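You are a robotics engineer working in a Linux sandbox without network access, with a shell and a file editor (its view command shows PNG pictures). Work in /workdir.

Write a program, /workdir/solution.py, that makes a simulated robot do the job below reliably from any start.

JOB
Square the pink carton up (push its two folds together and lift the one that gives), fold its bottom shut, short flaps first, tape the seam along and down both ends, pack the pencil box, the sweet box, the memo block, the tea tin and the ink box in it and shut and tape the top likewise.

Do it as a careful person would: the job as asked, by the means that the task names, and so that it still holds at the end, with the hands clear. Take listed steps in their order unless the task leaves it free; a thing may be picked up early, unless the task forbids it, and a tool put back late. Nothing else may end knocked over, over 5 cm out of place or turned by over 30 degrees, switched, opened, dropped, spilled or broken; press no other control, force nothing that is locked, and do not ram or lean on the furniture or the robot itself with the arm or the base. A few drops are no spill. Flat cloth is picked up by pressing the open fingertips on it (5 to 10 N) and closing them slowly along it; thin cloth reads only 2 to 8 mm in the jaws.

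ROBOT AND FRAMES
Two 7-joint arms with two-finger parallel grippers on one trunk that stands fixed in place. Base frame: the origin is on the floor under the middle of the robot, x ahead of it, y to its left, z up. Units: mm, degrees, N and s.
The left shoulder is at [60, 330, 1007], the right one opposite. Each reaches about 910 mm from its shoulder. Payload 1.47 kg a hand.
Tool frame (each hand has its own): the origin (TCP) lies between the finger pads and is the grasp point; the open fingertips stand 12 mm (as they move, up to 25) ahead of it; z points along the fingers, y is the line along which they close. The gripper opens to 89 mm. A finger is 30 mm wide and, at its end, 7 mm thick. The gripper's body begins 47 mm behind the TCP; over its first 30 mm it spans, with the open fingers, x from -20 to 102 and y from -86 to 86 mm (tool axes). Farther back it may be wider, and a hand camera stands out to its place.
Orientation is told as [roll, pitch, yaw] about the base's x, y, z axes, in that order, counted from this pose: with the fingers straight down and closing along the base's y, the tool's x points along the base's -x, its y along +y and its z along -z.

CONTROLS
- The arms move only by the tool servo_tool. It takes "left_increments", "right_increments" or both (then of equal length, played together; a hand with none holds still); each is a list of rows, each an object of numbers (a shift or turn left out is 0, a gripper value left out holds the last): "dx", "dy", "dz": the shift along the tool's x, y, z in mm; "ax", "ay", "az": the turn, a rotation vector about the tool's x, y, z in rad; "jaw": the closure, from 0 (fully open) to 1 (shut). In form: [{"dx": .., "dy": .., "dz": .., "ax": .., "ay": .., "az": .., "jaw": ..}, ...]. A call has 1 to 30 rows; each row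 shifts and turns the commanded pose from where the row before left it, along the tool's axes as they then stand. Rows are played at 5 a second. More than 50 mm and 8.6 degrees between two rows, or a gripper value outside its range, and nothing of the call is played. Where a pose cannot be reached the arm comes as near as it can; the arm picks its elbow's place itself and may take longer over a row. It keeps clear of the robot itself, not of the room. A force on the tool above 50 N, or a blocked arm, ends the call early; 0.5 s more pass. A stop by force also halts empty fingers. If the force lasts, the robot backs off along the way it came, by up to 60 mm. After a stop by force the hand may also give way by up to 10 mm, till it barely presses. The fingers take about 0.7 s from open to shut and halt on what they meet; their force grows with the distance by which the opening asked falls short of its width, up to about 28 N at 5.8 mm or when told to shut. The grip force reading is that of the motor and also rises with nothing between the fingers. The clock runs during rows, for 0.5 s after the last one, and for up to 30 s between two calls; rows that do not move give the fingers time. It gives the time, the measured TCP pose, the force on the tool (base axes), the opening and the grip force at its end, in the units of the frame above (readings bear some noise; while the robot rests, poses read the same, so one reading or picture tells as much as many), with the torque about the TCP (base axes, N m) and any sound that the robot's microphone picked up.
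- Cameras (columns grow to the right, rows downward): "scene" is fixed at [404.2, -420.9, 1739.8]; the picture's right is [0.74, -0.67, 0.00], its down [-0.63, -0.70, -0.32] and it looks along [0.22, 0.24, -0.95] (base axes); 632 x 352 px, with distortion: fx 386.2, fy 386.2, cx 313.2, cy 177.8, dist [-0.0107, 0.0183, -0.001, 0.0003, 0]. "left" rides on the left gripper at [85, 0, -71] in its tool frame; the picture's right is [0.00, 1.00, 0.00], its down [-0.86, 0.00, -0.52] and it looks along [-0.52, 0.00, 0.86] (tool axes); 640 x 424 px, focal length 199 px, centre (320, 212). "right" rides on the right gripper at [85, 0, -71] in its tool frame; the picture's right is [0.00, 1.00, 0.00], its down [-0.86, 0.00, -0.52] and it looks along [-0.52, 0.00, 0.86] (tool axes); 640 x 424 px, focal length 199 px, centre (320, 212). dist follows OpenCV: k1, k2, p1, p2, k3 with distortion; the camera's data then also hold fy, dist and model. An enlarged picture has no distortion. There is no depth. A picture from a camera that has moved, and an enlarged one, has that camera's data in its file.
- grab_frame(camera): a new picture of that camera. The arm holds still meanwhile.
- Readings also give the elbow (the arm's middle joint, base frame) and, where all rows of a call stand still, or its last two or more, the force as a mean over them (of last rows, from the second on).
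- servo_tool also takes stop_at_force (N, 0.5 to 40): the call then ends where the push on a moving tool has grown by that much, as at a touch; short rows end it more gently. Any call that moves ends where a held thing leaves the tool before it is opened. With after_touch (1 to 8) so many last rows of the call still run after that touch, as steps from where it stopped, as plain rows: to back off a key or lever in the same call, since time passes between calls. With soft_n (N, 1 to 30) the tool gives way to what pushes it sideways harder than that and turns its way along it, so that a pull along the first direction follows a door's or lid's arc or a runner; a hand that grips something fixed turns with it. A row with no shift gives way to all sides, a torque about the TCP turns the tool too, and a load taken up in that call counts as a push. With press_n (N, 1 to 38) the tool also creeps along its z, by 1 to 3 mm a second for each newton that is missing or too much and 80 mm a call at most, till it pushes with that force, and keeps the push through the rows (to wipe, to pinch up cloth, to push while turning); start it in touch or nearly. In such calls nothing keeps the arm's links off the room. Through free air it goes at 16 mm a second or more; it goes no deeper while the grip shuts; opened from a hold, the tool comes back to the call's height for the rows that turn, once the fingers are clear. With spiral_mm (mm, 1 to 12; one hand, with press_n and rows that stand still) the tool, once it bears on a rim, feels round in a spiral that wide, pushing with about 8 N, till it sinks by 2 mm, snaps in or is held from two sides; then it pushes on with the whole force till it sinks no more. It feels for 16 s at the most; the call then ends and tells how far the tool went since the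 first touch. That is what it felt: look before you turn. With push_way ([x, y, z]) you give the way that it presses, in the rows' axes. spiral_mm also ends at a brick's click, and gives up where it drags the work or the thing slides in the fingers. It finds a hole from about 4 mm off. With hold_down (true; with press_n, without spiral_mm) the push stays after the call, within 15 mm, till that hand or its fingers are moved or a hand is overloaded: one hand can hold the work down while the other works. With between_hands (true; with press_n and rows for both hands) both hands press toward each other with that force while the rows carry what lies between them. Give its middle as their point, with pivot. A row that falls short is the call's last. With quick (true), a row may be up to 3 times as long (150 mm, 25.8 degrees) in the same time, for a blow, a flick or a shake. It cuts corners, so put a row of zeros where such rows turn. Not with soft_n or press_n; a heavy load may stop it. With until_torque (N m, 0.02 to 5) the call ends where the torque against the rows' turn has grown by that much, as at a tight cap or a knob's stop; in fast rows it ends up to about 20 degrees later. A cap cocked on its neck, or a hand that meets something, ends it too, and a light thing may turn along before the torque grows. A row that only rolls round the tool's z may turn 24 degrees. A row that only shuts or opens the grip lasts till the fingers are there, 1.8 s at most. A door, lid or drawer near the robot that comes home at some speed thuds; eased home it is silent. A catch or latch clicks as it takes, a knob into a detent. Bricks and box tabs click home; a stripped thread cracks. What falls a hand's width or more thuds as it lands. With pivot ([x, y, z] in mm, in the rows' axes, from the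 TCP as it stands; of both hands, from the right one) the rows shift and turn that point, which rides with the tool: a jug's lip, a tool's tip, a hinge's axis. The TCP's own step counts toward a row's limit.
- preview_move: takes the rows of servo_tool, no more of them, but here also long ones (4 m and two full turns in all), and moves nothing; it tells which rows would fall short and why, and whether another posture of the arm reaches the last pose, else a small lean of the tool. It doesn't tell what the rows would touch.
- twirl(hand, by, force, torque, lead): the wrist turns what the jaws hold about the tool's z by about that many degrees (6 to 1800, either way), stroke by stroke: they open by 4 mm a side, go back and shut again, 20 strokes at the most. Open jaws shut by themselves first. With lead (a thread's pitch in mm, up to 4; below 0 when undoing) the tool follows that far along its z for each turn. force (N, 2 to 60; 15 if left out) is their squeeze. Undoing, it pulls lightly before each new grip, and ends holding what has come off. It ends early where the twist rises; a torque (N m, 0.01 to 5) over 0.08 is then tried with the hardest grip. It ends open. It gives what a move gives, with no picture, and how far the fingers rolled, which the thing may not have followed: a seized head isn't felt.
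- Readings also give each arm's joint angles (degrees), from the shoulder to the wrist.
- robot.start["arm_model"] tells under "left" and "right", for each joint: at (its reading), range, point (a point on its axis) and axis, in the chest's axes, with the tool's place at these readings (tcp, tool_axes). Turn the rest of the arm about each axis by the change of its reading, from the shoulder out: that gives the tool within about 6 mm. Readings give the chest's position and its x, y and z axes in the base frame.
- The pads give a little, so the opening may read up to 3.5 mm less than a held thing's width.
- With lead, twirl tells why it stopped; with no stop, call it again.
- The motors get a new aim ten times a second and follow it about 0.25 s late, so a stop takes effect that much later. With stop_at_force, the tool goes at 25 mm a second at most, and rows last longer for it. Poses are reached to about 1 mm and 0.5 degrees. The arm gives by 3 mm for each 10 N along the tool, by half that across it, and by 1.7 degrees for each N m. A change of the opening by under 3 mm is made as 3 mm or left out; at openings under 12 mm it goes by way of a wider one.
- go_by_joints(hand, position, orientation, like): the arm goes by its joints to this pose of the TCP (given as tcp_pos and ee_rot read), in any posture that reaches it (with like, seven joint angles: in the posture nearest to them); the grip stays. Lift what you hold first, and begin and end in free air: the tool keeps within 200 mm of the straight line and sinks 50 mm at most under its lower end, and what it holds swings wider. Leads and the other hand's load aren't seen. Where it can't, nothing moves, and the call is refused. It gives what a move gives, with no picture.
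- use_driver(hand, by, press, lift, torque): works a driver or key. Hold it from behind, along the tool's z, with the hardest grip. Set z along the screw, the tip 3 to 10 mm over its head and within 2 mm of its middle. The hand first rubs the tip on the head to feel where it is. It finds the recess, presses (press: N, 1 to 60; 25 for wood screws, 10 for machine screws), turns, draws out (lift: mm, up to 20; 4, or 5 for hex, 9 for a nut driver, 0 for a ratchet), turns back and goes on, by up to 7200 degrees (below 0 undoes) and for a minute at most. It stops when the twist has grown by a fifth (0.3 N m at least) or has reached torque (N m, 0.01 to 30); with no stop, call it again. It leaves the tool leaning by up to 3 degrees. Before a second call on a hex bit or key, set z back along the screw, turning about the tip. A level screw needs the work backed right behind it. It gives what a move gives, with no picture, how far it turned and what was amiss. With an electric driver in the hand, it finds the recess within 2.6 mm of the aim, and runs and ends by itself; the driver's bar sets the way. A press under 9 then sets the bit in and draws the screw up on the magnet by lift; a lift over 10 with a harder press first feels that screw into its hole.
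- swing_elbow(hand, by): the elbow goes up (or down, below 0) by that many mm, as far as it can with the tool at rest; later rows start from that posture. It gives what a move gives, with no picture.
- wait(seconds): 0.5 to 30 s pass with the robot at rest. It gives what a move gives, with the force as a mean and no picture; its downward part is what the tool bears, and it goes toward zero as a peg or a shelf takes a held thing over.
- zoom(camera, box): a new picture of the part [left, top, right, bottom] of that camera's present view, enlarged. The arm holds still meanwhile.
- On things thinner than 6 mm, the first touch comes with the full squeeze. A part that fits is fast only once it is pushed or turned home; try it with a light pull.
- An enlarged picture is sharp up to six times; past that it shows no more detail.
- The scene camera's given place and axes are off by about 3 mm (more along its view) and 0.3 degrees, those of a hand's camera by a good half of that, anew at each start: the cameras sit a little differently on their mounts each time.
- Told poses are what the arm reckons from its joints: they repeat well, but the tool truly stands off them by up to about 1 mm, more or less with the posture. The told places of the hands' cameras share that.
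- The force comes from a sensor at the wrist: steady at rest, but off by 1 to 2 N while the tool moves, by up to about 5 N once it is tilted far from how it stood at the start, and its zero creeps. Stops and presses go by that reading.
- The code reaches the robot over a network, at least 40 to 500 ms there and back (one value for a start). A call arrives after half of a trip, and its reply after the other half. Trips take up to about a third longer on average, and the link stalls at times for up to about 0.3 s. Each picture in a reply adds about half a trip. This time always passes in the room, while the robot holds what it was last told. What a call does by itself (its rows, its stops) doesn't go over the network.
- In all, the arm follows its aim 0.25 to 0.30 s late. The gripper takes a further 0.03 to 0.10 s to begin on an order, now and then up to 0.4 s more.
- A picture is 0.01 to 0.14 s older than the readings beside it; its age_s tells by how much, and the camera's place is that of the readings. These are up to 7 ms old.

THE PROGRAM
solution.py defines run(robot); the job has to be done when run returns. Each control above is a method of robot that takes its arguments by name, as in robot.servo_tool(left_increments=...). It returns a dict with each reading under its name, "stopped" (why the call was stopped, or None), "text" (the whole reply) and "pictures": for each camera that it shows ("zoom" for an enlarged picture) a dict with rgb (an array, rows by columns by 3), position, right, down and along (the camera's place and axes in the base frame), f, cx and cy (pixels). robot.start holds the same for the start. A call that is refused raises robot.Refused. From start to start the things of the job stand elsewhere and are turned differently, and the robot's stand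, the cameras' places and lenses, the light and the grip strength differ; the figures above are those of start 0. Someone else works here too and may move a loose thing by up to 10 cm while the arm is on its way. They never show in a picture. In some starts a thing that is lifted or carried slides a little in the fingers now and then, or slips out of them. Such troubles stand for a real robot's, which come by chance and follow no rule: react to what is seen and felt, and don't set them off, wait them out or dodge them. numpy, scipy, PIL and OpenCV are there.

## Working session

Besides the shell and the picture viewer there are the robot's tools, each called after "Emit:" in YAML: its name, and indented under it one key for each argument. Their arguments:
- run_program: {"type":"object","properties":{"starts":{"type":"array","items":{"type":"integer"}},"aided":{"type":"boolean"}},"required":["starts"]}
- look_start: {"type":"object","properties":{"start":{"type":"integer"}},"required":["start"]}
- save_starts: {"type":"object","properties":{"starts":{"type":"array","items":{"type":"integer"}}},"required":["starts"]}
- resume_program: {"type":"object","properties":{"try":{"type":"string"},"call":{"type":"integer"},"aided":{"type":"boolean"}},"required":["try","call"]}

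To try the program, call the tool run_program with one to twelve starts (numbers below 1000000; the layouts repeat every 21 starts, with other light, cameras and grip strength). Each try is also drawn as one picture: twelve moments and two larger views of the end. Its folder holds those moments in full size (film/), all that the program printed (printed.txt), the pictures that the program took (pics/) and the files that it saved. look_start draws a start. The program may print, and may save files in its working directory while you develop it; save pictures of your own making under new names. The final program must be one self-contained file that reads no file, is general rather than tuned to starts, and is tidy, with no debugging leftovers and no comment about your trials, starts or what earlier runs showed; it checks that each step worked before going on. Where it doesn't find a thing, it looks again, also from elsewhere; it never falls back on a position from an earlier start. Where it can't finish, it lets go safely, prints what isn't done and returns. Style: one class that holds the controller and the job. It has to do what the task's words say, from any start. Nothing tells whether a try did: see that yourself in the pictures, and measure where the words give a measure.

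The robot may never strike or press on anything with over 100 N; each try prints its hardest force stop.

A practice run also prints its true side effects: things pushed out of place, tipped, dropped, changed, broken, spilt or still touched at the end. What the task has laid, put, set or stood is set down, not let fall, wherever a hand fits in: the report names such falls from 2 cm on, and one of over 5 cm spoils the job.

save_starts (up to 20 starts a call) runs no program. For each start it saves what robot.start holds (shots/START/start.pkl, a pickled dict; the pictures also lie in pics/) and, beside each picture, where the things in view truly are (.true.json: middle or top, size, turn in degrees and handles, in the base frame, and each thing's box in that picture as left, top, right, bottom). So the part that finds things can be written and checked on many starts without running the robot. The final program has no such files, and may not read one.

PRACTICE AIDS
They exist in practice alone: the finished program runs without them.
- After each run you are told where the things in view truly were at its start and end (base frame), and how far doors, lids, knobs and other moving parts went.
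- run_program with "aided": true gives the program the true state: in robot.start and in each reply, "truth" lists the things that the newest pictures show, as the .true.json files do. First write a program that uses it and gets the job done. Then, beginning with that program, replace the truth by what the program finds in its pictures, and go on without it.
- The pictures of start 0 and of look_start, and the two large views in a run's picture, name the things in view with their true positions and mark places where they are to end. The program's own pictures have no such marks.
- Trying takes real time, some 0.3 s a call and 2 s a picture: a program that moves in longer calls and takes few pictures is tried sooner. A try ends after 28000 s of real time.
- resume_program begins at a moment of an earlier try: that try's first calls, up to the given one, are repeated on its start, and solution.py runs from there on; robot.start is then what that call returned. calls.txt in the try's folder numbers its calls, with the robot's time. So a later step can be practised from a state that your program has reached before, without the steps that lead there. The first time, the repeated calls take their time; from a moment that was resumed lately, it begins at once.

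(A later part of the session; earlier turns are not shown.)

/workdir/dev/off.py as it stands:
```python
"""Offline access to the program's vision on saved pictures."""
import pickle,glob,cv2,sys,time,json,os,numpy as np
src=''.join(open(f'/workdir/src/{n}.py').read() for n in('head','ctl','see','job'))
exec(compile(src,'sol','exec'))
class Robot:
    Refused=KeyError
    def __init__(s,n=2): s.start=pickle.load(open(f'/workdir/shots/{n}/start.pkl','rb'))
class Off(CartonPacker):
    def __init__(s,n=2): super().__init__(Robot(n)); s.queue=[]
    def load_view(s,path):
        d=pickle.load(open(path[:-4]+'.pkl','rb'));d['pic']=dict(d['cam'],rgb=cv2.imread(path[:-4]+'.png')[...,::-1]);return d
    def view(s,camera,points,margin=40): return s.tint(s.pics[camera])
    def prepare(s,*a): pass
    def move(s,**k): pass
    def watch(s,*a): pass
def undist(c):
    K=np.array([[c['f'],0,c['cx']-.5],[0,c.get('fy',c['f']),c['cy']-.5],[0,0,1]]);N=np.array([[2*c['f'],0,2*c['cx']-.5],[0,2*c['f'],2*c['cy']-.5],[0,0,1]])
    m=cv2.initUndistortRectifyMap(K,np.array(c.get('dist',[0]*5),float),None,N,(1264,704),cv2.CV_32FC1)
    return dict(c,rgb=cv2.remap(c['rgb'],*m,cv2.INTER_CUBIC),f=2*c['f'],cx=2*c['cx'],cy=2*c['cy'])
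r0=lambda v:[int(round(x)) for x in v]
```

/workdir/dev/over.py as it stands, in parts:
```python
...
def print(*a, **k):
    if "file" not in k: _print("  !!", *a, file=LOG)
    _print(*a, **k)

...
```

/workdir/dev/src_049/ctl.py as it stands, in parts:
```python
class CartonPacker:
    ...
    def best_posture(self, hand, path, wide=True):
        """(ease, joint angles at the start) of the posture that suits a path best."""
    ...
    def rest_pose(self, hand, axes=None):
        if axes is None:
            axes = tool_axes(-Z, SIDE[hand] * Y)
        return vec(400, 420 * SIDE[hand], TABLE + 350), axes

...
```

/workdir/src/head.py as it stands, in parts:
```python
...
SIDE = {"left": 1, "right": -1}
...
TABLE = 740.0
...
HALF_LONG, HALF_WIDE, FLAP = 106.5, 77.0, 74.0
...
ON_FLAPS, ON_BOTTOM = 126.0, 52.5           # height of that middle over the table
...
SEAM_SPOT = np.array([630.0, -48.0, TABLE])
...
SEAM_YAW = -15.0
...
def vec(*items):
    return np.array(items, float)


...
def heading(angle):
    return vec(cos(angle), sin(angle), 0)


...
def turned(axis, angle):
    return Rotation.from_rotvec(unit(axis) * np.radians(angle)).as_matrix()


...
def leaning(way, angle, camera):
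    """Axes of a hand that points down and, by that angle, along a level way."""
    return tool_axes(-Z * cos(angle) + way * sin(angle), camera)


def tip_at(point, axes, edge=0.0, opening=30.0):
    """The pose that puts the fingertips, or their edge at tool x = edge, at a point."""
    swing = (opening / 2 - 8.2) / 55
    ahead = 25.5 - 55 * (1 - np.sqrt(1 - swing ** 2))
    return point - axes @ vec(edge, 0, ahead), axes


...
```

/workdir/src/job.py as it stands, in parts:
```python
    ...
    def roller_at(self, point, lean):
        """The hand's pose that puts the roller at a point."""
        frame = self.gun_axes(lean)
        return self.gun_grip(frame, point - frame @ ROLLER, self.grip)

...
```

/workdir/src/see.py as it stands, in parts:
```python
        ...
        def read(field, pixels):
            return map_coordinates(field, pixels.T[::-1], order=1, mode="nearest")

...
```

View /workdir/m.png

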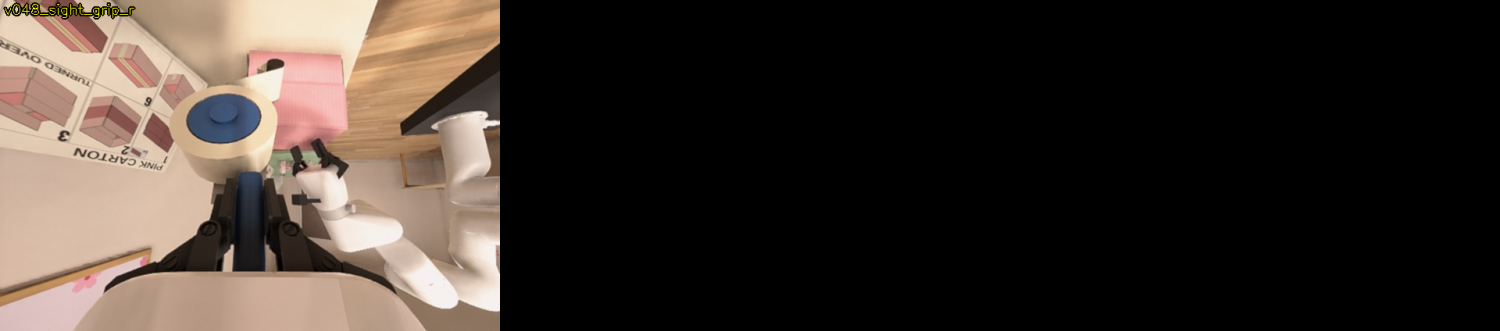

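```bash
cd /workdir; sed -n 136,444p src/job.py
```

```text
    def spots_at_hand(self):
        """Spots beside the carton at which the left hand can grip from straight above."""
        return [vec(x, self.table_edge - inset, TABLE) for inset, x in product((45, 130), (640, 560, 710))
                if self.table_edge - inset > 170]

    def stand_at(self, spot):
        """Stand the good in the left hand on a spot, lengthwise along the table's left edge."""
        name, (position, axes) = self.load["left"], self.aim["left"]
        pose = self.grasp_pose(name, spot, self.grasp._replace(way=X))
        height = max(position[2] - pose[0][2], 60)
        self.move(left=[(vec(*position[:2], pose[0][2] + height), axes), raised(pose, height),
                        raised(pose, 44)], step=25)
        self.require(self.lower(pose) < 15, "something is in the way")
        self.let_go("left", self.size[name][1] + 20)
        self.goods[name] = spot, 0.0
        self.move(left=raised(pose, 100))

    def park(self, name, spots):
        """Move a good to the first of some spots that is free and in reach, else slide it nearer."""
        for spot in spots:
            def after(grasp):
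                pose = self.grasp_pose(name, spot, grasp._replace(way=X))
                return [raised(pose, 60), pose]

            if np.linalg.norm(spot - self.goods[name][0]) > 16 and self.room_for(name, spot, 0) > 5:
                if grasp := self.choose_grasp(name, after, (0, 15, 28, 42, -20)):
                    self.pick(name, grasp, after)
                    return self.stand_at(spot)
        self.pull_nearer(name)
        self.survey_goods()

    def clear_table(self):
        """Move the goods out of the way of the carton and the hands."""
        self.find_flat()
        self.survey_goods()
        tries = dict.fromkeys(GOODS, 0)
        by_the_way = [vec(x, y, TABLE) for y in (110, 40, 180) for x in (680, 580)]
        while waiting := [name for name in GOODS
                          if np.linalg.norm(self.goods[name][0] - self.parking_spot(name)) > 16]:
            name = min(waiting, key=lambda name: (
                np.linalg.norm(self.goods[name][0] - self.shoulder("left")) + 100 * tries[name]
                + 400 * (self.room_for(name, self.parking_spot(name), 0) <= 5)))
            tries[name] += 1
            self.require(tries[name] < 7, f"the {name} could not be moved aside")
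            self.park(name, [self.parking_spot(name)] + by_the_way)

    # ---------------------------------------------------------------- squaring

    def confirm_carton(self):
        """A last glance from above; fresh measurements overrule it if it objects time and again."""
        self.require(self.attempt > 3 or self.still_there(), "the carton is not where it was seen")

    def close_in(self, **ways):
        """Go the last stretch to the carton by feel, and make sure that nobody has moved it."""
        touched = self.move(**ways, step=15, touch=8)
        self.require(not touched, "a hand met the carton too early")
        self.confirm_carton()

    def bring_flat_carton(self):
        """Slide the flat carton to the working place."""
        def fingers(point, yaw):
            return tip_at(point + 105 * heading(yaw) + 9 * Z, tool_axes(-Z, heading(yaw + 90)),
                          opening=OPEN)

        for _ in range(6):
            self.go_to_rest()
            self.find_flat()
            if np.linalg.norm(self.centre - FLAT_SPOT) < 20 and abs(self.yaw + 90) < 7:
                return self.look_at_tube(2)
            self.drag("right", fingers(self.centre, self.yaw), fingers(FLAT_SPOT, -90), OPEN)
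        raise RuntimeError("the flat carton could not be brought within reach")

    def fold_pose(self, angle, squeeze, lift, across=0.0):
        """The right fingers at the right fold of the carton, when that is open by `angle`."""
        along = heading(self.yaw)
        point = (self.centre + along * (RIGHT_FOLD - squeeze - 150 * (1 - cos(angle)))
                 + Z * (lift + 150 * (sin(angle) - sin(2))) + across * np.cross(Z, along))
        return tip_at(point, tool_axes(-Z, along), -16, 44)

    def push_folds(self, height):
        """Push the two folds together, and lift the right one from that height over the table."""
        along, right = heading(self.yaw), self.fold_pose

        def left(squeeze, lift, lean=2):
            point = self.centre + along * (LEFT_FOLD + squeeze) + Z * (lift + 32 * (sin(lean) - sin(2)))
            return tip_at(point, leaning(along, lean, -along), -16, 44)

        self.move(left=[left(-30, 200) + (44,), left(-12, 70), left(-12, 25)],
                  right=[right(2, -30, 200) + (44,), right(2, -12, 70), right(2, -12, 25)])
        self.close_in(left=left(-12, 8), right=right(2, -12, 8))
        self.require(self.move(left=left(-12, -6), step=1.5, touch=2), "the table was not felt")
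        low = self.pose("left")[0][2] - left(0, 0)[0][2] + 0.8
        self.require(self.move(right=right(2, -12, -6), step=1.5, touch=2), "the table was not felt")
        high = self.pose("right")[0][2] - right(2, 0, 0)[0][2] + height
        plan = ((2, -8), (2, 8), (4, 12), (4, 26), (7, 25), (10, 22), (15, 16), (22, 11), (32, 8))
        self.move(left=[left(squeeze, low) for _, squeeze in plan],
                  right=[right(angle, squeeze, high - max(0, angle - 15) / 6)
                         for angle, squeeze in plan], step=4)
        if abs(self.force("left") @ along) < 14:
            # The fold has given way.
            plan = ((45, 4, 2), (55, 3, 2), (66, 2, 10), (77, 2, 18), (87, 2, 24))
            lefts = [left(squeeze + 1, low, lean) for _, squeeze, lean in plan]
            rights = [right(angle, squeeze, high - 3 - angle / 22) for angle, squeeze, _ in plan]
            self.move(left=lefts, right=rights, step=6)
            self.wait(7)
            self.move(left=lefts[::-1] + [left(0, low)] * 2,
                      right=[right(angle, squeeze, high - 6) for angle, squeeze in
                             ((82, 0), (77, 0), (66, 0), (55, 0), (45, -2), (35, -5), (25, -12))],
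                      step=8)
            self.angle = 31.0
        self.move(left=[left(-14, low + 2), left(-20, 200)],
                  right=[right(25, -25, high), right(25, -35, 160)], step=20)

    def open_tube(self):
        if self.is_flat():
            self.bring_flat_carton()
            self.push_folds((7.5, 9.5, 6.0)[self.attempt % 3])
            self.look_at_tube(self.angle)
        self.require(not self.is_flat(), "the carton did not open")

    def square_up(self):
        """Pin the lowest flap and bend the carton well past square, so that it stays square."""
        along = heading(self.yaw)
        across = np.cross(Z, along)
        pinning = leaning(across, 65, Z)

        def pin(back, lift):
            return tip_at(self.centre + 20 * along - back * across + lift * Z, pinning, -16, 35)

        def wall(angle):
            point = (self.centre + along * (105 + 133 * cos(angle)) - 20 * across
                     + Z * (1.5 + 133 * sin(angle)))
            return tip_at(point, tool_axes(-Z, along), -16, 44)

        def fold(angle, squeeze=0, lift=-14):
            return self.fold_pose(angle, squeeze, lift, -20)

        entry = [(self.centre - 190 * along - 230 * across + 260 * Z, pinning), pin(215, 110),
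                 pin(180, 35), pin(170, 14), pin(112, 11)]
        self.prepare("left", entry)
        self.move(left=[entry[0] + (35,)] + entry[1:3], right=[fold(20, -25, 150) + (44,), fold(20, -20, 60)])
        self.close_in(left=entry[3:], right=[fold(20, -18, 35), fold(20, -14)])
        self.require(self.move(left=pin(112, -8), step=3, touch=4), "the flap was not felt")
        self.move(left=raised(self.pose("left"), -14))
        self.move(right=[fold(angle) for angle in range(20, 86, 5)]
                  + [wall(angle) for angle in range(95, 136, 5)], step=10)
        self.wait(8)
        self.move(right=[wall(angle) for angle in range(130, 89, -10)]
                  + [fold(angle, -3) for angle in (80, 70, 60)] + [fold(60, -30, 127)], step=15)
        self.move(left=[pin(112, 13), pin(200, 30), entry[1], entry[0]], step=25)
        self.look_at_tube(90)
        self.require(self.angle > 70, "the carton does not stay square")

    # ---------------------------------------------------------- turning it over

    def roll_over(self, start, goal, ways, half, rolls, swing):
        """Clamp the carton between both hands and roll it about the line between them.

        `start` and `goal` are that line's middle, `ways` its yaws, `swing` its top height.
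        """
        def pose(hand, share, gap, height):
            line = heading(ways[0] + (ways[1] - ways[0]) * share)
            out = SIDE[hand] * line
            axes = turned(line, rolls[0] + (rolls[1] - rolls[0]) * share) @ leaning(-out, 60, Z)
            middle = start + (goal - start) * share
            return tip_at(vec(*middle[:2], height) + out * (half + gap), axes, 16, 45)

        top = TABLE + swing
        arc = [(0, start[2] + 20), (0.15, top - 8), (0.3, top), (0.5, top + 2), (0.7, top),
               (0.85, top - 8), (1, goal[2] + 15), (1, goal[2] + 2)]
        for hand in SIDE:
            self.prepare(hand, [pose(hand, 0, 110, TABLE + 280), pose(hand, 0, 50, start[2])]
                         + [pose(hand, share, 0, height) for share, height in arc]
                         + [pose(hand, 1, 110, TABLE + 280)])
        self.move(**{hand: [pose(hand, 0, 110, TABLE + 280) + (53,), pose(hand, 0, 95, start[2] + 50)]
                     for hand in SIDE})
        self.close_in(**{hand: pose(hand, 0, 25, start[2]) for hand in SIDE})
        self.move(**{hand: pose(hand, 0, -8, start[2]) for hand in SIDE}, step=5)
        squeeze = (self.force("left") - self.force("right")) @ heading(ways[0]) / 2
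        self.require(squeeze > 4, "the carton is not between the hands")
        self.move(**{hand: [pose(hand, share, -8, height) for share, height in arc]
                     for hand in SIDE}, step=10, turn=4)
        self.move(**{hand: pose(hand, 1, 6, goal[2] + 2) for hand in SIDE}, step=4)
        self.move(**{hand: [pose(hand, 1, 40, goal[2] + 2), pose(hand, 1, 110, TABLE + 280)]
                     for hand in SIDE})

    def stand_bottom_up(self):
        middle = self.centre + heading(self.yaw) * 75 * cos(self.angle) + HALF_WIDE * Z
        self.roll_over(middle, BOX_SPOT + ON_FLAPS * Z, (self.yaw + 180, 90), HALF_LONG + 1.5,
                       (-40, 50), 160)
        self.centre, self.yaw = BOX_SPOT, -90.0
        self.look_at_box(ON_FLAPS, 0, 0)

    def tip_on_end(self):
        self.roll_over(self.centre + ON_FLAPS * Z, BOX_SPOT + (HALF_LONG + 1.5) * Z,
                       (self.yaw + 90, 90), HALF_WIDE + 1.5, (-62, 28), 176)
        self.centre, self.yaw = BOX_SPOT, 0.0
        self.look_at_end()

    def stand_upright(self):
        # The hands clamp near the walls' upper edge, so that they stay well over the table.
        start = self.centre + (HALF_LONG + 1.5) * Z - 28 * heading(self.yaw)
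        self.roll_over(start, PACKING_SPOT + (ON_BOTTOM + 28) * Z, (self.yaw + 90, 90),
                       HALF_WIDE + 1.5, (-62, 28), 148)
        self.centre, self.yaw = PACKING_SPOT, 0.0
        self.look_at_box(ON_BOTTOM, 0, 0)

    # ------------------------------------------------------------------- flaps

    def sides(self):
        """The way from the carton to the left hand: the normal of its walls that is nearest y."""
        return heading(90 + wrap(self.yaw, 90))

    def stands_at(self, spot, yaw):
        return np.linalg.norm(self.centre - spot) < 25 and abs(self.yaw - yaw) < 7

    def flap_pose(self, hand, half, hinge, angle, lean, gap=0.0, radius=52.0, face=1):
        """Fingertips on the outer (1) or inner (-1) face of the flap on that hand's side."""
        out = SIDE[hand] * self.sides()
        axes = leaning(-out, lean, out)
        board, normal = Z * cos(angle) - out * sin(angle), out * cos(angle) + Z * sin(angle)
        clear = 1.5 + gap + 16 * abs(axes[:, 0] @ normal)
        point = self.centre + half * out + hinge * Z + radius * board + face * clear * normal
        return tip_at(point, axes)

    def pinch_pose(self, level, centre, yaw):
        """The right fingers on both faces of the long flap on the near or right side."""
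        out = heading(yaw - 90)
        board = Z * cos(self.flaps[3]) - out * sin(self.flaps[3])
        point = centre + HALF_WIDE * out + (level + LONG_HINGE) * Z + 54 * board
        return point, tool_axes(-board, np.cross(Z, out))

    def take_flap(self, pose, after=()):
        entry = raised(drawn_back(pose, 60), 40)
        self.prepare("right", [entry, pose, *after])
        self.move(right=[entry + (50,), drawn_back(pose, 60)], step=45)
        self.close_in(right=pose)
        self.require(1.5 < self.jaws("right", 0) < 8, "the flap was missed")

    def leave_flap(self):
        self.jaws("right", 44)
        clear = drawn_back(self.aim["right"], 60)
        self.move(right=[clear, raised(clear, 40)], step=25)

    def swing_to(self, spot, yaw, level):
        """Slide the carton round by a long flap, unless it stands right already."""
        if self.stands_at(spot, yaw):
            return
        arc = [self.pinch_pose(level, self.centre + (spot - self.centre) * share,
                               self.yaw + (yaw - self.yaw) * share) for share in np.linspace(0, 1, 12)]
        self.go_to_rest(["left"])
        self.take_flap(arc[0], arc + [raised(drawn_back(arc[-1], 60), 40)])
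        self.move(right=arc, step=12, turn=5)
        self.leave_flap()
        self.centre, self.yaw = spot, yaw
        self.look_again()
        self.require(self.stands_at(spot, yaw), "the carton did not follow the hand")

    def fold_short_flaps(self, level, splay):
        """Card keeps three fifths of a bend, so the flaps are bent far into the carton."""
        def pose(hand, angle, gap=0, radius=52):
            return self.flap_pose(hand, HALF_LONG, level + SHORT_HINGE, angle,
                                  np.interp(angle, (100, 150), (25, 10)), gap, radius)

        bend = 157 if level == ON_FLAPS else 152
        self.swing_to(BOX_SPOT, -90.0, level)
        self.move(**{hand: pose(hand, 0, 50, 120) + (18,) for hand in SIDE})
        self.close_in(**{hand: pose(hand, 0, 20) for hand in SIDE})
        self.move(**{hand: [pose(hand, angle) for angle in np.linspace(0, bend, 17)]
                     for hand in SIDE}, step=10)
        self.wait(7)
        self.move(**{hand: [pose(hand, angle) for angle in range(140, 59, -20)]
                     + [pose(hand, 50, 70)] for hand in SIDE}, step=18)
        self.require(self.look_at_box(level, 90, -splay)[::2].min() > 50, "a short flap stands up")

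    def fold_long_flaps(self, level, splay):
        """These cannot be bent past shut, so they spring back part of the way till they are taped."""
        def pose(hand, angle, gap=0, radius=50):
            # A flap that leans out is met at its edge, and by the fingers' side.
            radius += np.interp(angle, (-50, -30), (12, 0))
            return self.flap_pose(hand, HALF_WIDE, level + LONG_HINGE, angle,
                                  np.interp(angle, (-30, 0), (45, 30)), gap, radius)

        self.swing_to(SEAM_SPOT, SEAM_YAW, level)
        self.move(**{hand: raised(pose(hand, -splay, 25), 70) + (44,) for hand in SIDE})
        self.close_in(**{hand: pose(hand, -splay, 25) for hand in SIDE})
        self.move(**{hand: [pose(hand, angle) for angle in np.linspace(-splay, 90, 14)]
                     + [pose(hand, 90, -8)] for hand in SIDE}, step=8)
        self.wait(4)
        self.move(**{hand: [pose(hand, angle) for angle in (80, 65, 50, 35)] + [pose(hand, 35, 50)]
                     for hand in SIDE}, step=12)
        self.require(self.look_at_box(level, 90, 53)[1::2].min() > 40, "a long flap stands up")

    def splay_long_flaps(self):
        """Bend the long top flaps outward, to make room for the hand."""
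        def pose(hand, angle, gap=0, radius=55):
            return self.flap_pose(hand, HALF_WIDE, ON_BOTTOM + LONG_HINGE, angle, 20, gap, radius, -1)

        self.swing_to(PACKING_SPOT, 0.0, ON_BOTTOM)
        self.move(**{hand: [pose(hand, 0, -20, 130) + (44,), pose(hand, 0, 12, 100)] for hand in SIDE})
        self.close_in(**{hand: pose(hand, 0, 12) for hand in SIDE})
        self.move(**{hand: [pose(hand, angle) for angle in np.linspace(0, -SPLAY / 0.6, 10)]
                     for hand in SIDE}, step=10)
        self.wait(6)
        self.move(**{hand: [pose(hand, angle) for angle in (-65, -50, -35)] + [pose(hand, -35, 0, 130)]
                     for hand in SIDE}, step=15)
        self.require(self.look_at_box(ON_BOTTOM, 0, -SPLAY)[1::2].max() < -28, "a long flap stands up")
```

```bash
cd /workdir; for d in runs/049* runs/053*; do awk -v d=$(basename $d) '/look_at_box/ && />/ {last=$0} /== STAGE (7|21) /{print d, $3, last}' $d/log.txt; done | sed 's/v[0-9]*_look_at_box_.//; s/, /,/g' | cut -c1-140; cat dev/t_look.py | head -40
```

```text
049_start0 7   >  [633,-47] -17 [90,52,90,51] e[-1,-1]0.5 B[l92 r90 f52 b52] T[l0 r-0 f0 b0]  q0.96
049_start20 7   >  [634,-48] -19 [26,62,90,51] e[1,1]-1.0 B[l92 r90 f52 b51] T[l-0 r0 f1 b0]  q0.93
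049_start20 21   >  [629,-52] -18 [90,53,90,52] e[2,1]-2.1 B[l90 r90 f90 b90] T[l88 r89 f51 b51]  q0.94
049_start22 7   >  [633,-43] -19 [26,66,90,52] e[0,1]-1.6 B[l89 r95 f51 b51] T[l0 r-0 f1 b0]  q0.60
049_start38 7   >  [633,-49] -17 [90,50,90,51] e[-1,-1]0.0 B[l93 r89 f51 b50] T[l0 r-0 f1 b0]  q0.91
049_start38 21   >  [626,-51] -16 [90,50,90,52] e[0,-2]-0.7 B[l90 r90 f90 b90] T[l88 r88 f52 b50]  q0.98
049_start47 7   >  [636,-46] -19 [90,52,90,53] e[0,1]-0.9 B[l91 r93 f52 b51] T[l0 r-0 f1 b1]  q0.93
049_start47 21   >  [630,-47] -17 [90,53,90,52] e[0,1]-1.3 B[l90 r90 f90 b90] T[l88 r88 f51 b51]  q0.95
053_start0 7   >  [633,-41] -18 [90,52,90,52] e[1,-1]-0.8 B[l88 r96 f52 b52] T[l0 r-0 f0 b1]  q0.96
053_start0 21   >  [629,-48] -16 [90,53,90,52] e[0,0]-0.3 B[l90 r90 f90 b90] T[l88 r88 f52 b51]  q0.98
053_start14 7   >  [637,-39] -18 [90,51,90,52] e[0,1]-0.1 B[l90 r90 f52 b51] T[l0 r-0 f0 b1]  q0.93
053_start14 21   >  [630,-47] -18 [90,51,90,52] e[3,2]-1.7 B[l90 r90 f90 b90] T[l88 r88 f52 b51]  q0.95
053_start22 7   >  [636,-39] -19 [90,52,90,52] e[1,0]-0.8 B[l88 r95 f52 b51] T[l0 r-0 f0 b1]  q0.93
053_start22 21   >  [630,-47] -18 [90,52,90,52] e[1,-1]-1.6 B[l90 r90 f90 b90] T[l88 r88 f52 b50]  q0.95
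053_start26 7   >  [635,-38] -19 [90,52,90,51] e[1,1]-1.0 B[l90 r92 f52 b52] T[l0 r-0 f-0 b1]  q0.93
053_start44 7   >  [633,-43] -17 [90,63,90,51] e[1,0]-0.3 B[l90 r92 f52 b51] T[l0 r-0 f0 b1]  q0.91
053_start9 7   >  [635,-45] -18 [90,50,90,52] e[1,-1]-0.9 B[l87 r100 f51 b51] T[l0 r-0 f0 b0]  q0.95
053_start9 21   >  [633,-48] -17 [90,51,90,52] e[0,0]-0.5 B[l90 r90 f90 b90] T[l88 r88 f51 b51]  q0.98
exec(open('/workdir/dev/off.py').read())
from multiprocessing import Pool
def one(a):
    level,c,yaw=a
    o=Off(26); o.centre,o.yaw=vec(*c,TABLE),yaw
    place=partial(o.seam,level)
    hold=lambda h: tip_at(place(50,h), leaning(heading(yaw-30),35,Z),-16,62)
    anchor=lambda h,a=58: tip_at(place(10,h,a), leaning(heading(yaw-90),55,Z),-16,62)
    gun=lambda k,h,lean,a=0: o.roller_at(place(k,h,a),lean); end=120
    e=lambda hand,p: round(o.best_posture(hand,[o.rest_pose(hand,p[0][1])]+p)[0])
    return a,[e('left',p) for p in ([hold(130)],[hold(0)],[anchor(50,90)],[anchor(0)],[hold(130),hold(0),anchor(50,90),anchor(0)])],e('right',[gun(-60,-40,3,-260),gun(-end,-55,3),gun(-end,12,3),gun(end,12,55),gun(end,-55,55)])
with Pool(2) as p:
    for r in p.map(one,[(l,c,y) for l in (ON_FLAPS,) for c,y in (((630,-48),-15),((617,-23),-20),((617,-23),-15),((630,-48),-22),((630,-48),-8),((650,-48),-15),((610,-48),-15),((630,-70),-15))]): print(r)
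```

```bash
cd /workdir; sed -n 215,445p src/see.py
```

```text
        """The convex outlines in a picture that have a good's colour and about its size."""
        mask = self.coloured(picture, name)
        if name == "sweet box":
            # White also shows on the labels of the others.
            others = [outline for other in GOODS if other != name
                      for outline in self.good_outlines(picture, other)]
            mask &= self.distances(self.filled(picture, others)) > 2
        rows, columns = mask.shape
        pixel = self.scale(picture, picture["floor"][rows // 2, columns // 2])
        length, width, _ = GOODS[name]
        patches = []
        for outline in self.blobs(mask, (3 if name == "sweet box" else 2) / pixel, 5 / pixel)[:25]:
            hull = cv2.convexHull(outline)[:, 0]
            points = on_plane(picture, hull, TABLE + 15)
            middle = (points.min(axis=0) + points.max(axis=0)) / 2
            if 470 < middle[0] < 1000 and -500 < middle[1] < self.table_edge + 15:
                patches.append((cv2.contourArea(np.float32(points[:, :2])), middle, hull))
        patches.sort(key=lambda patch: -patch[0])
        outlines = []
        while patches:
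            # A label may cut the colour into pieces.
            area, middle, _ = patches[0]
            near = [patch[0] >= 0.1 * area and np.linalg.norm(patch[1] - middle) < 0.8 * length
                    for patch in patches]
            hull = cv2.convexHull(np.vstack([patch[2] for patch in compress(patches, near)]))[:, 0]
            patches = [patch for patch, taken in zip(patches, near) if not taken]
            area = cv2.contourArea(np.float32(on_plane(picture, hull, TABLE + 15)[:, :2]))
            whole = (hull > 0).all() and (hull < (columns - 1, rows - 1)).all()
            if whole and 0.45 < area / (length * width) < 4.5:
                outlines.append(hull)
        return outlines

    def find_good(self, picture, name, rough=False):
        """Fit a good, lying on its base or on its side, in a picture; True if it is there.

        A `rough` picture only overrules what is known if the good has clearly moved.
        """
        length, width, height = GOODS[name]
        best = 0.6, None, None
        for outline in self.good_outlines(picture, name)[:4]:
            if self.on_carton(picture, outline):
                continue
            sights = [(picture, self.filled(picture, [outline]), 1.0)]
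            (x, y), sides, yaw = cv2.minAreaRect(
                np.float32(on_plane(picture, outline, TABLE + height / 2)[:, :2]))
            yaw += 90 * (sides[0] < sides[1])
            turns = (0, 30, 60) if length == width and name != "tea tin" else (0,)
            # An unlikely place or side has to fit all the better.
            astray = 0.3 * (np.linalg.norm(self.goods[name][0] - (x, y, TABLE)) > 140
                            if name in self.goods else x > 915)
            options = [((length, width, height), turn, astray) for turn in turns]
            options += [((length, height, width), turn, astray + 0.15 + 0.1 * rough) for turn in (0, 90)]
            for size, turn, doubt in options:
                if best[0] > 1 - doubt:
                    break
                panels = self.good_panels(name, size)
                values, agree = self.fit(sights, lambda values: placed(panels, *values),
                                         (x, y, yaw + turn), 100)
                if agree - doubt > best[0]:
                    best = agree - doubt, values, size
        _, values, size = best
        if size is None:
            return False
        centre = vec(*values[:2], TABLE)
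        if not (rough and name in self.goods and np.linalg.norm(centre - self.goods[name][0]) < 12):
            self.goods[name], self.size[name] = (centre, values[2]), size
        return True

    def look_down(self, point, height=300):
        """The left camera's picture of the table round a point."""
        way = unit((point - self.shoulder("left")) * (1, 1, 0))
        pose = point + height * Z - 130 * way, leaning(way, 35, way)
        self.prepare("left", [pose])
        self.move(left=pose + (OPEN,), step=45)
        return self.view("left", point, 260)

    def survey_goods(self):
        """Find the goods that are not packed yet, from above and, if need be, from close by."""
        self.go_to_rest()
        picture = self.view("scene", GOODS_AREA)
        missing = [name for name in GOODS
                   if name not in self.packed and not self.find_good(picture, name, rough=True)]
        spots = [self.goods[name][0] for name in missing if name in self.goods]
        for spot in spots + [vec(x, y, TABLE) for x, y in ((660, 140), (640, 330), (690, -40))]:
            if missing:
                picture = self.look_down(np.minimum(spot, (720, np.inf, np.inf)))
                missing = [name for name in missing if not self.find_good(picture, name)]
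        for name in missing:
            # Only a good that slipped out over the carton can be in it.
            self.require(name in self.goods and np.linalg.norm(self.goods[name][0] - self.centre) < 170,
                         f"the {name} was not found")
            picture = self.look_down(self.centre, 340)
            self.require(any(self.on_carton(picture, outline)
                             for outline in self.good_outlines(picture, name)), f"the {name} is lost")
            self.packed.append(name)

    def is_flat(self):
        return self.angle < 18

    def on_carton(self, picture, outline):
        """Whether an outline lies within that of the opened carton."""
        column, row = outline.mean(axis=0).astype(int)
        return not self.is_flat() and self.filled(picture, project(picture, self.shape))[row, column]

    def sight_good(self, name):
        return self.find_good(self.view("left", self.goods[name][0], 130), name)

    @staticmethod
    def tube_panels(x, y, yaw, angle):
        """The carton lying on its front wall, whose middle is at x, y, and open by an angle."""
        rise = vec(150 * cos(angle), 0, 150 * sin(angle) + 3)
        left, right = vec(LEFT_FOLD, 0, 1.5), vec(105, 0, 1.5)
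        panels = []
        for start, end in ((left, right), (right, right + rise - 3 * X),
                           (right + rise - 3 * X, left + rise), (left + rise, left)):
            for inset, half in ((0, LONG_HINGE), (3, LONG_HINGE + FLAP)):
                near, far = start + inset * unit(end - start), end - inset * unit(end - start)
                panels.append([near - half * Y, far - half * Y, far + half * Y, near + half * Y])
        return placed(np.array(panels), x, y, yaw)

    @staticmethod
    def box_panels(level, x, y, yaw, *angles):
        """The standing carton; the angles are those of its upper flaps, in turn from the far one."""
        walls = oblong(2 * HALF_LONG + 2, 2 * HALF_WIDE + 2) + (level - LONG_HINGE) * Z
        panels = list(solid(walls, LONG_HINGE + SHORT_HINGE))
        for turn, angle in zip(range(0, 360, 90), angles):
            out, across = heading(turn), heading(turn + 90)
            half, span, hinge = ((HALF_WIDE, 102, LONG_HINGE) if turn % 180
                                 else (HALF_LONG, 72, SHORT_HINGE))
            root = half * out + (level + hinge) * Z
            foot = half * out + max(level - hinge - FLAP, 2) * Z
            for tip in (root + FLAP * (Z * cos(angle) - out * sin(angle)), foot):
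                panels.append([root - span * across, root + span * across,
                               tip + span * across, tip - span * across])
        return placed(np.array(panels), x, y, yaw)

    def pink_sight(self, camera, panels, margin, weight=1.0):
        """A camera's sight of the pink patches that belong to a carton expected as `panels`."""
        picture = self.view(camera, panels, margin)
        pixel = self.scale(picture, panels.mean(axis=(0, 1)))
        expected = self.filled(picture, project(picture, panels))
        red, blue = picture["colour"].real, picture["colour"].imag
        # Sun bleaches the carton nearly white, and the vivid goods' patterns blur to pink.
        bleached = picture["glare"] & (blue > 0.08) & (red + blue > 0.04)
        vivid = np.uint8((red > 0.62) | (blue > 0.3))
        mask = self.coloured(picture, "carton") & (expected | (self.distances(vivid) * pixel > 7))
        mask |= bleached & (self.distances(expected) * pixel < 14)
        outlines = self.blobs(mask, 3 / pixel, 7 / pixel)
        outlines = [outline for outline in outlines
                    if (self.filled(picture, [outline]) & expected).sum() * pixel ** 2 > 1500]
        return picture, self.filled(picture, outlines), weight

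    def watch(self, way=Y):
        """Hold both hands high beside the carton, their cameras toward it."""
        poses = {}
        centre = np.clip(self.centre, vec(520, -130, TABLE), vec(660, 60, TABLE))
        for hand, side in SIDE.items():
            out = side * way
            position = np.minimum(centre + 250 * out + 370 * Z, vec(610, np.inf, np.inf))
            poses[hand] = position, leaning(-out, 38, out), OPEN
            self.prepare(hand, [poses[hand][:2]])
        self.move(**poses, step=45)
        for hand in SIDE:
            self.settle(hand)

    def fit_carton(self, panels, angles=(), slack=60):
        """Measure the carton's place and yaw with all three cameras; gives its angles and the sights."""
        guess = vec(*self.centre[:2], self.yaw, *angles)
        for margin in (70, 140):
            picture, mask, _ = scene = self.pink_sight("scene", panels(*guess), margin, 0.2)
            if mask.any():
                expected = self.filled(picture, project(picture, panels(*guess)))
                height = panels(*guess)[..., 2].mean()
                seen, was = (on_plane(picture, np.argwhere(part).mean(axis=0)[::-1], height)
                             for part in (mask, expected))
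                if np.linalg.norm(seen - was) > 25:
                    guess[:2] += (seen - was)[:2]
            sights = [scene] + [self.pink_sight(hand, panels(*guess), margin) for hand in SIDE]
            for turn in (0, 25, -25):
                start = guess + turn * (np.arange(len(guess)) == 2)
                values, agree = self.fit(sights, lambda values: panels(*values), start, slack)
                if agree > 0.6:
                    self.centre, self.yaw = vec(*values[:2], TABLE), values[2]
                    self.shape = panels(*values)
                    return values[3:], sights
        raise RuntimeError("the carton is not seen as it should be")

    def still_there(self):
        """Whether nothing of the carton shows outside of where it was last seen."""
        picture, mask, _ = self.pink_sight("scene", self.shape, 110)
        pixel = self.scale(picture, self.shape.mean(axis=(0, 1)))
        outside = self.distances(self.filled(picture, project(picture, self.shape))) * pixel > 15
        return (mask & outside).sum() * pixel ** 2 < 1500

    def find_flat(self):
        """Find the middle of the flat carton's front wall, and its yaw."""
        area = vec(680, -150, TABLE) + oblong(460, 900)
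        for camera in ("scene", "right", "left"):
            if camera == "right":
                self.watch()
            picture = self.view(camera, area)
            for outline in self.blobs(self.coloured(picture, "carton"), 3, 5)[:3]:
                points = on_plane(picture, outline[:, 0], TABLE + 6)
                (x, y), sides, yaw = cv2.minAreaRect(np.float32(points[:, :2]))
                if abs(max(sides) - 357) < 35 and abs(min(sides) - 250) < 35:
                    self.yaw = wrap(yaw + 90 * (sides[0] > sides[1]), 180) - 90
                    self.centre = vec(x, y, TABLE) - heading(self.yaw) * (LEFT_FOLD + RIGHT_FOLD) / 2
                    return
        raise RuntimeError("the flat carton was not found")

    def look_at_tube(self, angle):
        """Measure the lying carton, which is open by about that angle."""
        self.watch()
        (self.angle,), _ = self.fit_carton(self.tube_panels, [angle])
        self.look_again = partial(self.look_at_tube, self.angle)

    def look_at_end(self):
        """Measure the carton that stands on one end, its open top toward the robot."""
        panels = solid(oblong(2 * LONG_HINGE + FLAP, 2 * HALF_WIDE + 2) - FLAP / 2 * X, 2 * HALF_LONG + 2)
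        self.watch()
        self.fit_carton(partial(placed, panels))
        self.look_again = self.look_at_end

    def look_at_box(self, level, short, long):
        """Measure the standing carton, whose upper flaps should be at these angles.

        Gives the angles that suit the pictures best, in turn from the far flap.
        """
        self.watch(self.sides())
        panels = partial(self.box_panels, level)
        angles, sights = self.fit_carton(panels, (short, long) * 2, vec(60, 60, 30, 4, 4, 4, 4))
```

```bash
cd /workdir; cat > dev/t_reach.py <<'E'
exec(open('/workdir/dev/off.py').read())
from multiprocessing import Pool
def one(a):
    level,c,yaw=a
    o=Off(26); o.centre,o.yaw=vec(*c,TABLE),yaw
    place=partial(o.seam,level)
    gun=lambda k,h,lean,a=0: o.roller_at(place(k,h,a),lean); end=120
    e=lambda hand,p: round(o.best_posture(hand,[o.rest_pose(hand,p[0][1])]+p)[0])
    return e('right',[gun(-60,-40,3,-260),gun(-end,-55,3),gun(-end,12,3),gun(end,12,55),gun(end,-55,55)])
def two(a):
    c,yaw,roll,level=a
    o=Off(26); height=max(level,ON_BOTTOM+28)
    start,goal,ways,half=vec(*c,TABLE+height),SEAM_SPOT+height*Z,(yaw+90,SEAM_YAW+90),HALF_WIDE+1.5
    def pose(hand, share, gap, height):
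        line = heading(ways[0] + (ways[1] - ways[0]) * share)
        out = SIDE[hand] * line
        axes = turned(line, roll) @ leaning(-out, 60, Z)
        middle = start + (goal - start) * share
        return tip_at(vec(*middle[:2], height) + out * (half + gap), axes, 16, 45)
    r=[]
    for hand in SIDE:
        p=[pose(hand,0,110,TABLE+280),pose(hand,0,50,start[2]),pose(hand,0,0,start[2]+20),pose(hand,1,0,start[2]+20),pose(hand,1,0,start[2]),pose(hand,1,110,TABLE+280)]
        r.append(round(o.best_posture(hand,[o.rest_pose(hand,p[0][1])]+p)[0]))
    return r
with Pool(2) as p:
    for l in (ON_FLAPS,ON_BOTTOM):
        for x in (620,630,640,650):
            print(l,x,p.map(one,[(l,(x,-42),y) for y in (-9,-12,-15,-18,-22)]))
    for c,y in (((622,-20),-24),((690,-48),-15),((560,-48),-15),((630,40),-5),((630,-130),-30)):
        print(c,y,p.map(two,[(c,y,r,ON_FLAPS) for r in (-45,-25,0,25)]),p.map(two,[(c,y,r,ON_BOTTOM) for r in (-45,-25,0)]))
E
time python3 dev/t_reach.py
```

```text
126.0 620 [-102, 37, 34, 32, 25]
126.0 630 [-102, 3, 36, 35, 27]
126.0 640 [-105, -108, -42, 21, 28]
126.0 650 [-107, -107, -102, -4, 30]
52.5 620 [18, 7, 10, 12, 12]
52.5 630 [19, 7, 10, 12, 13]
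52.5 640 [4, 8, 11, 13, 14]
52.5 650 [-105, -1, 12, 16, 15]
(622, -20) -24 [[42, 38], [55, 36], [-103, 62], [-113, 62]] [[38, 38], [55, 34], [-103, 55]]
(690, -48) -15 [[51, 34], [54, 33], [-117, 62], [-116, 62]] [[45, 34], [54, 32], [-117, 62]]
(560, -48) -15 [[42, 34], [54, 32], [61, 61], [-102, 62]] [[37, 34], [54, 32], [61, 55]]
(630, 40) -5 [[32, 27], [54, 33], [62, 62], [-102, 63]] [[28, 24], [54, 29], [62, 62]]
(630, -130) -30 [[39, 44], [-107, 41], [-109, 61], [-102, 62]] [[34, 44], [-107, 41], [-109, 54]]
real	0m17.276s
user	0m24.631s
sys	0m0.266s
```

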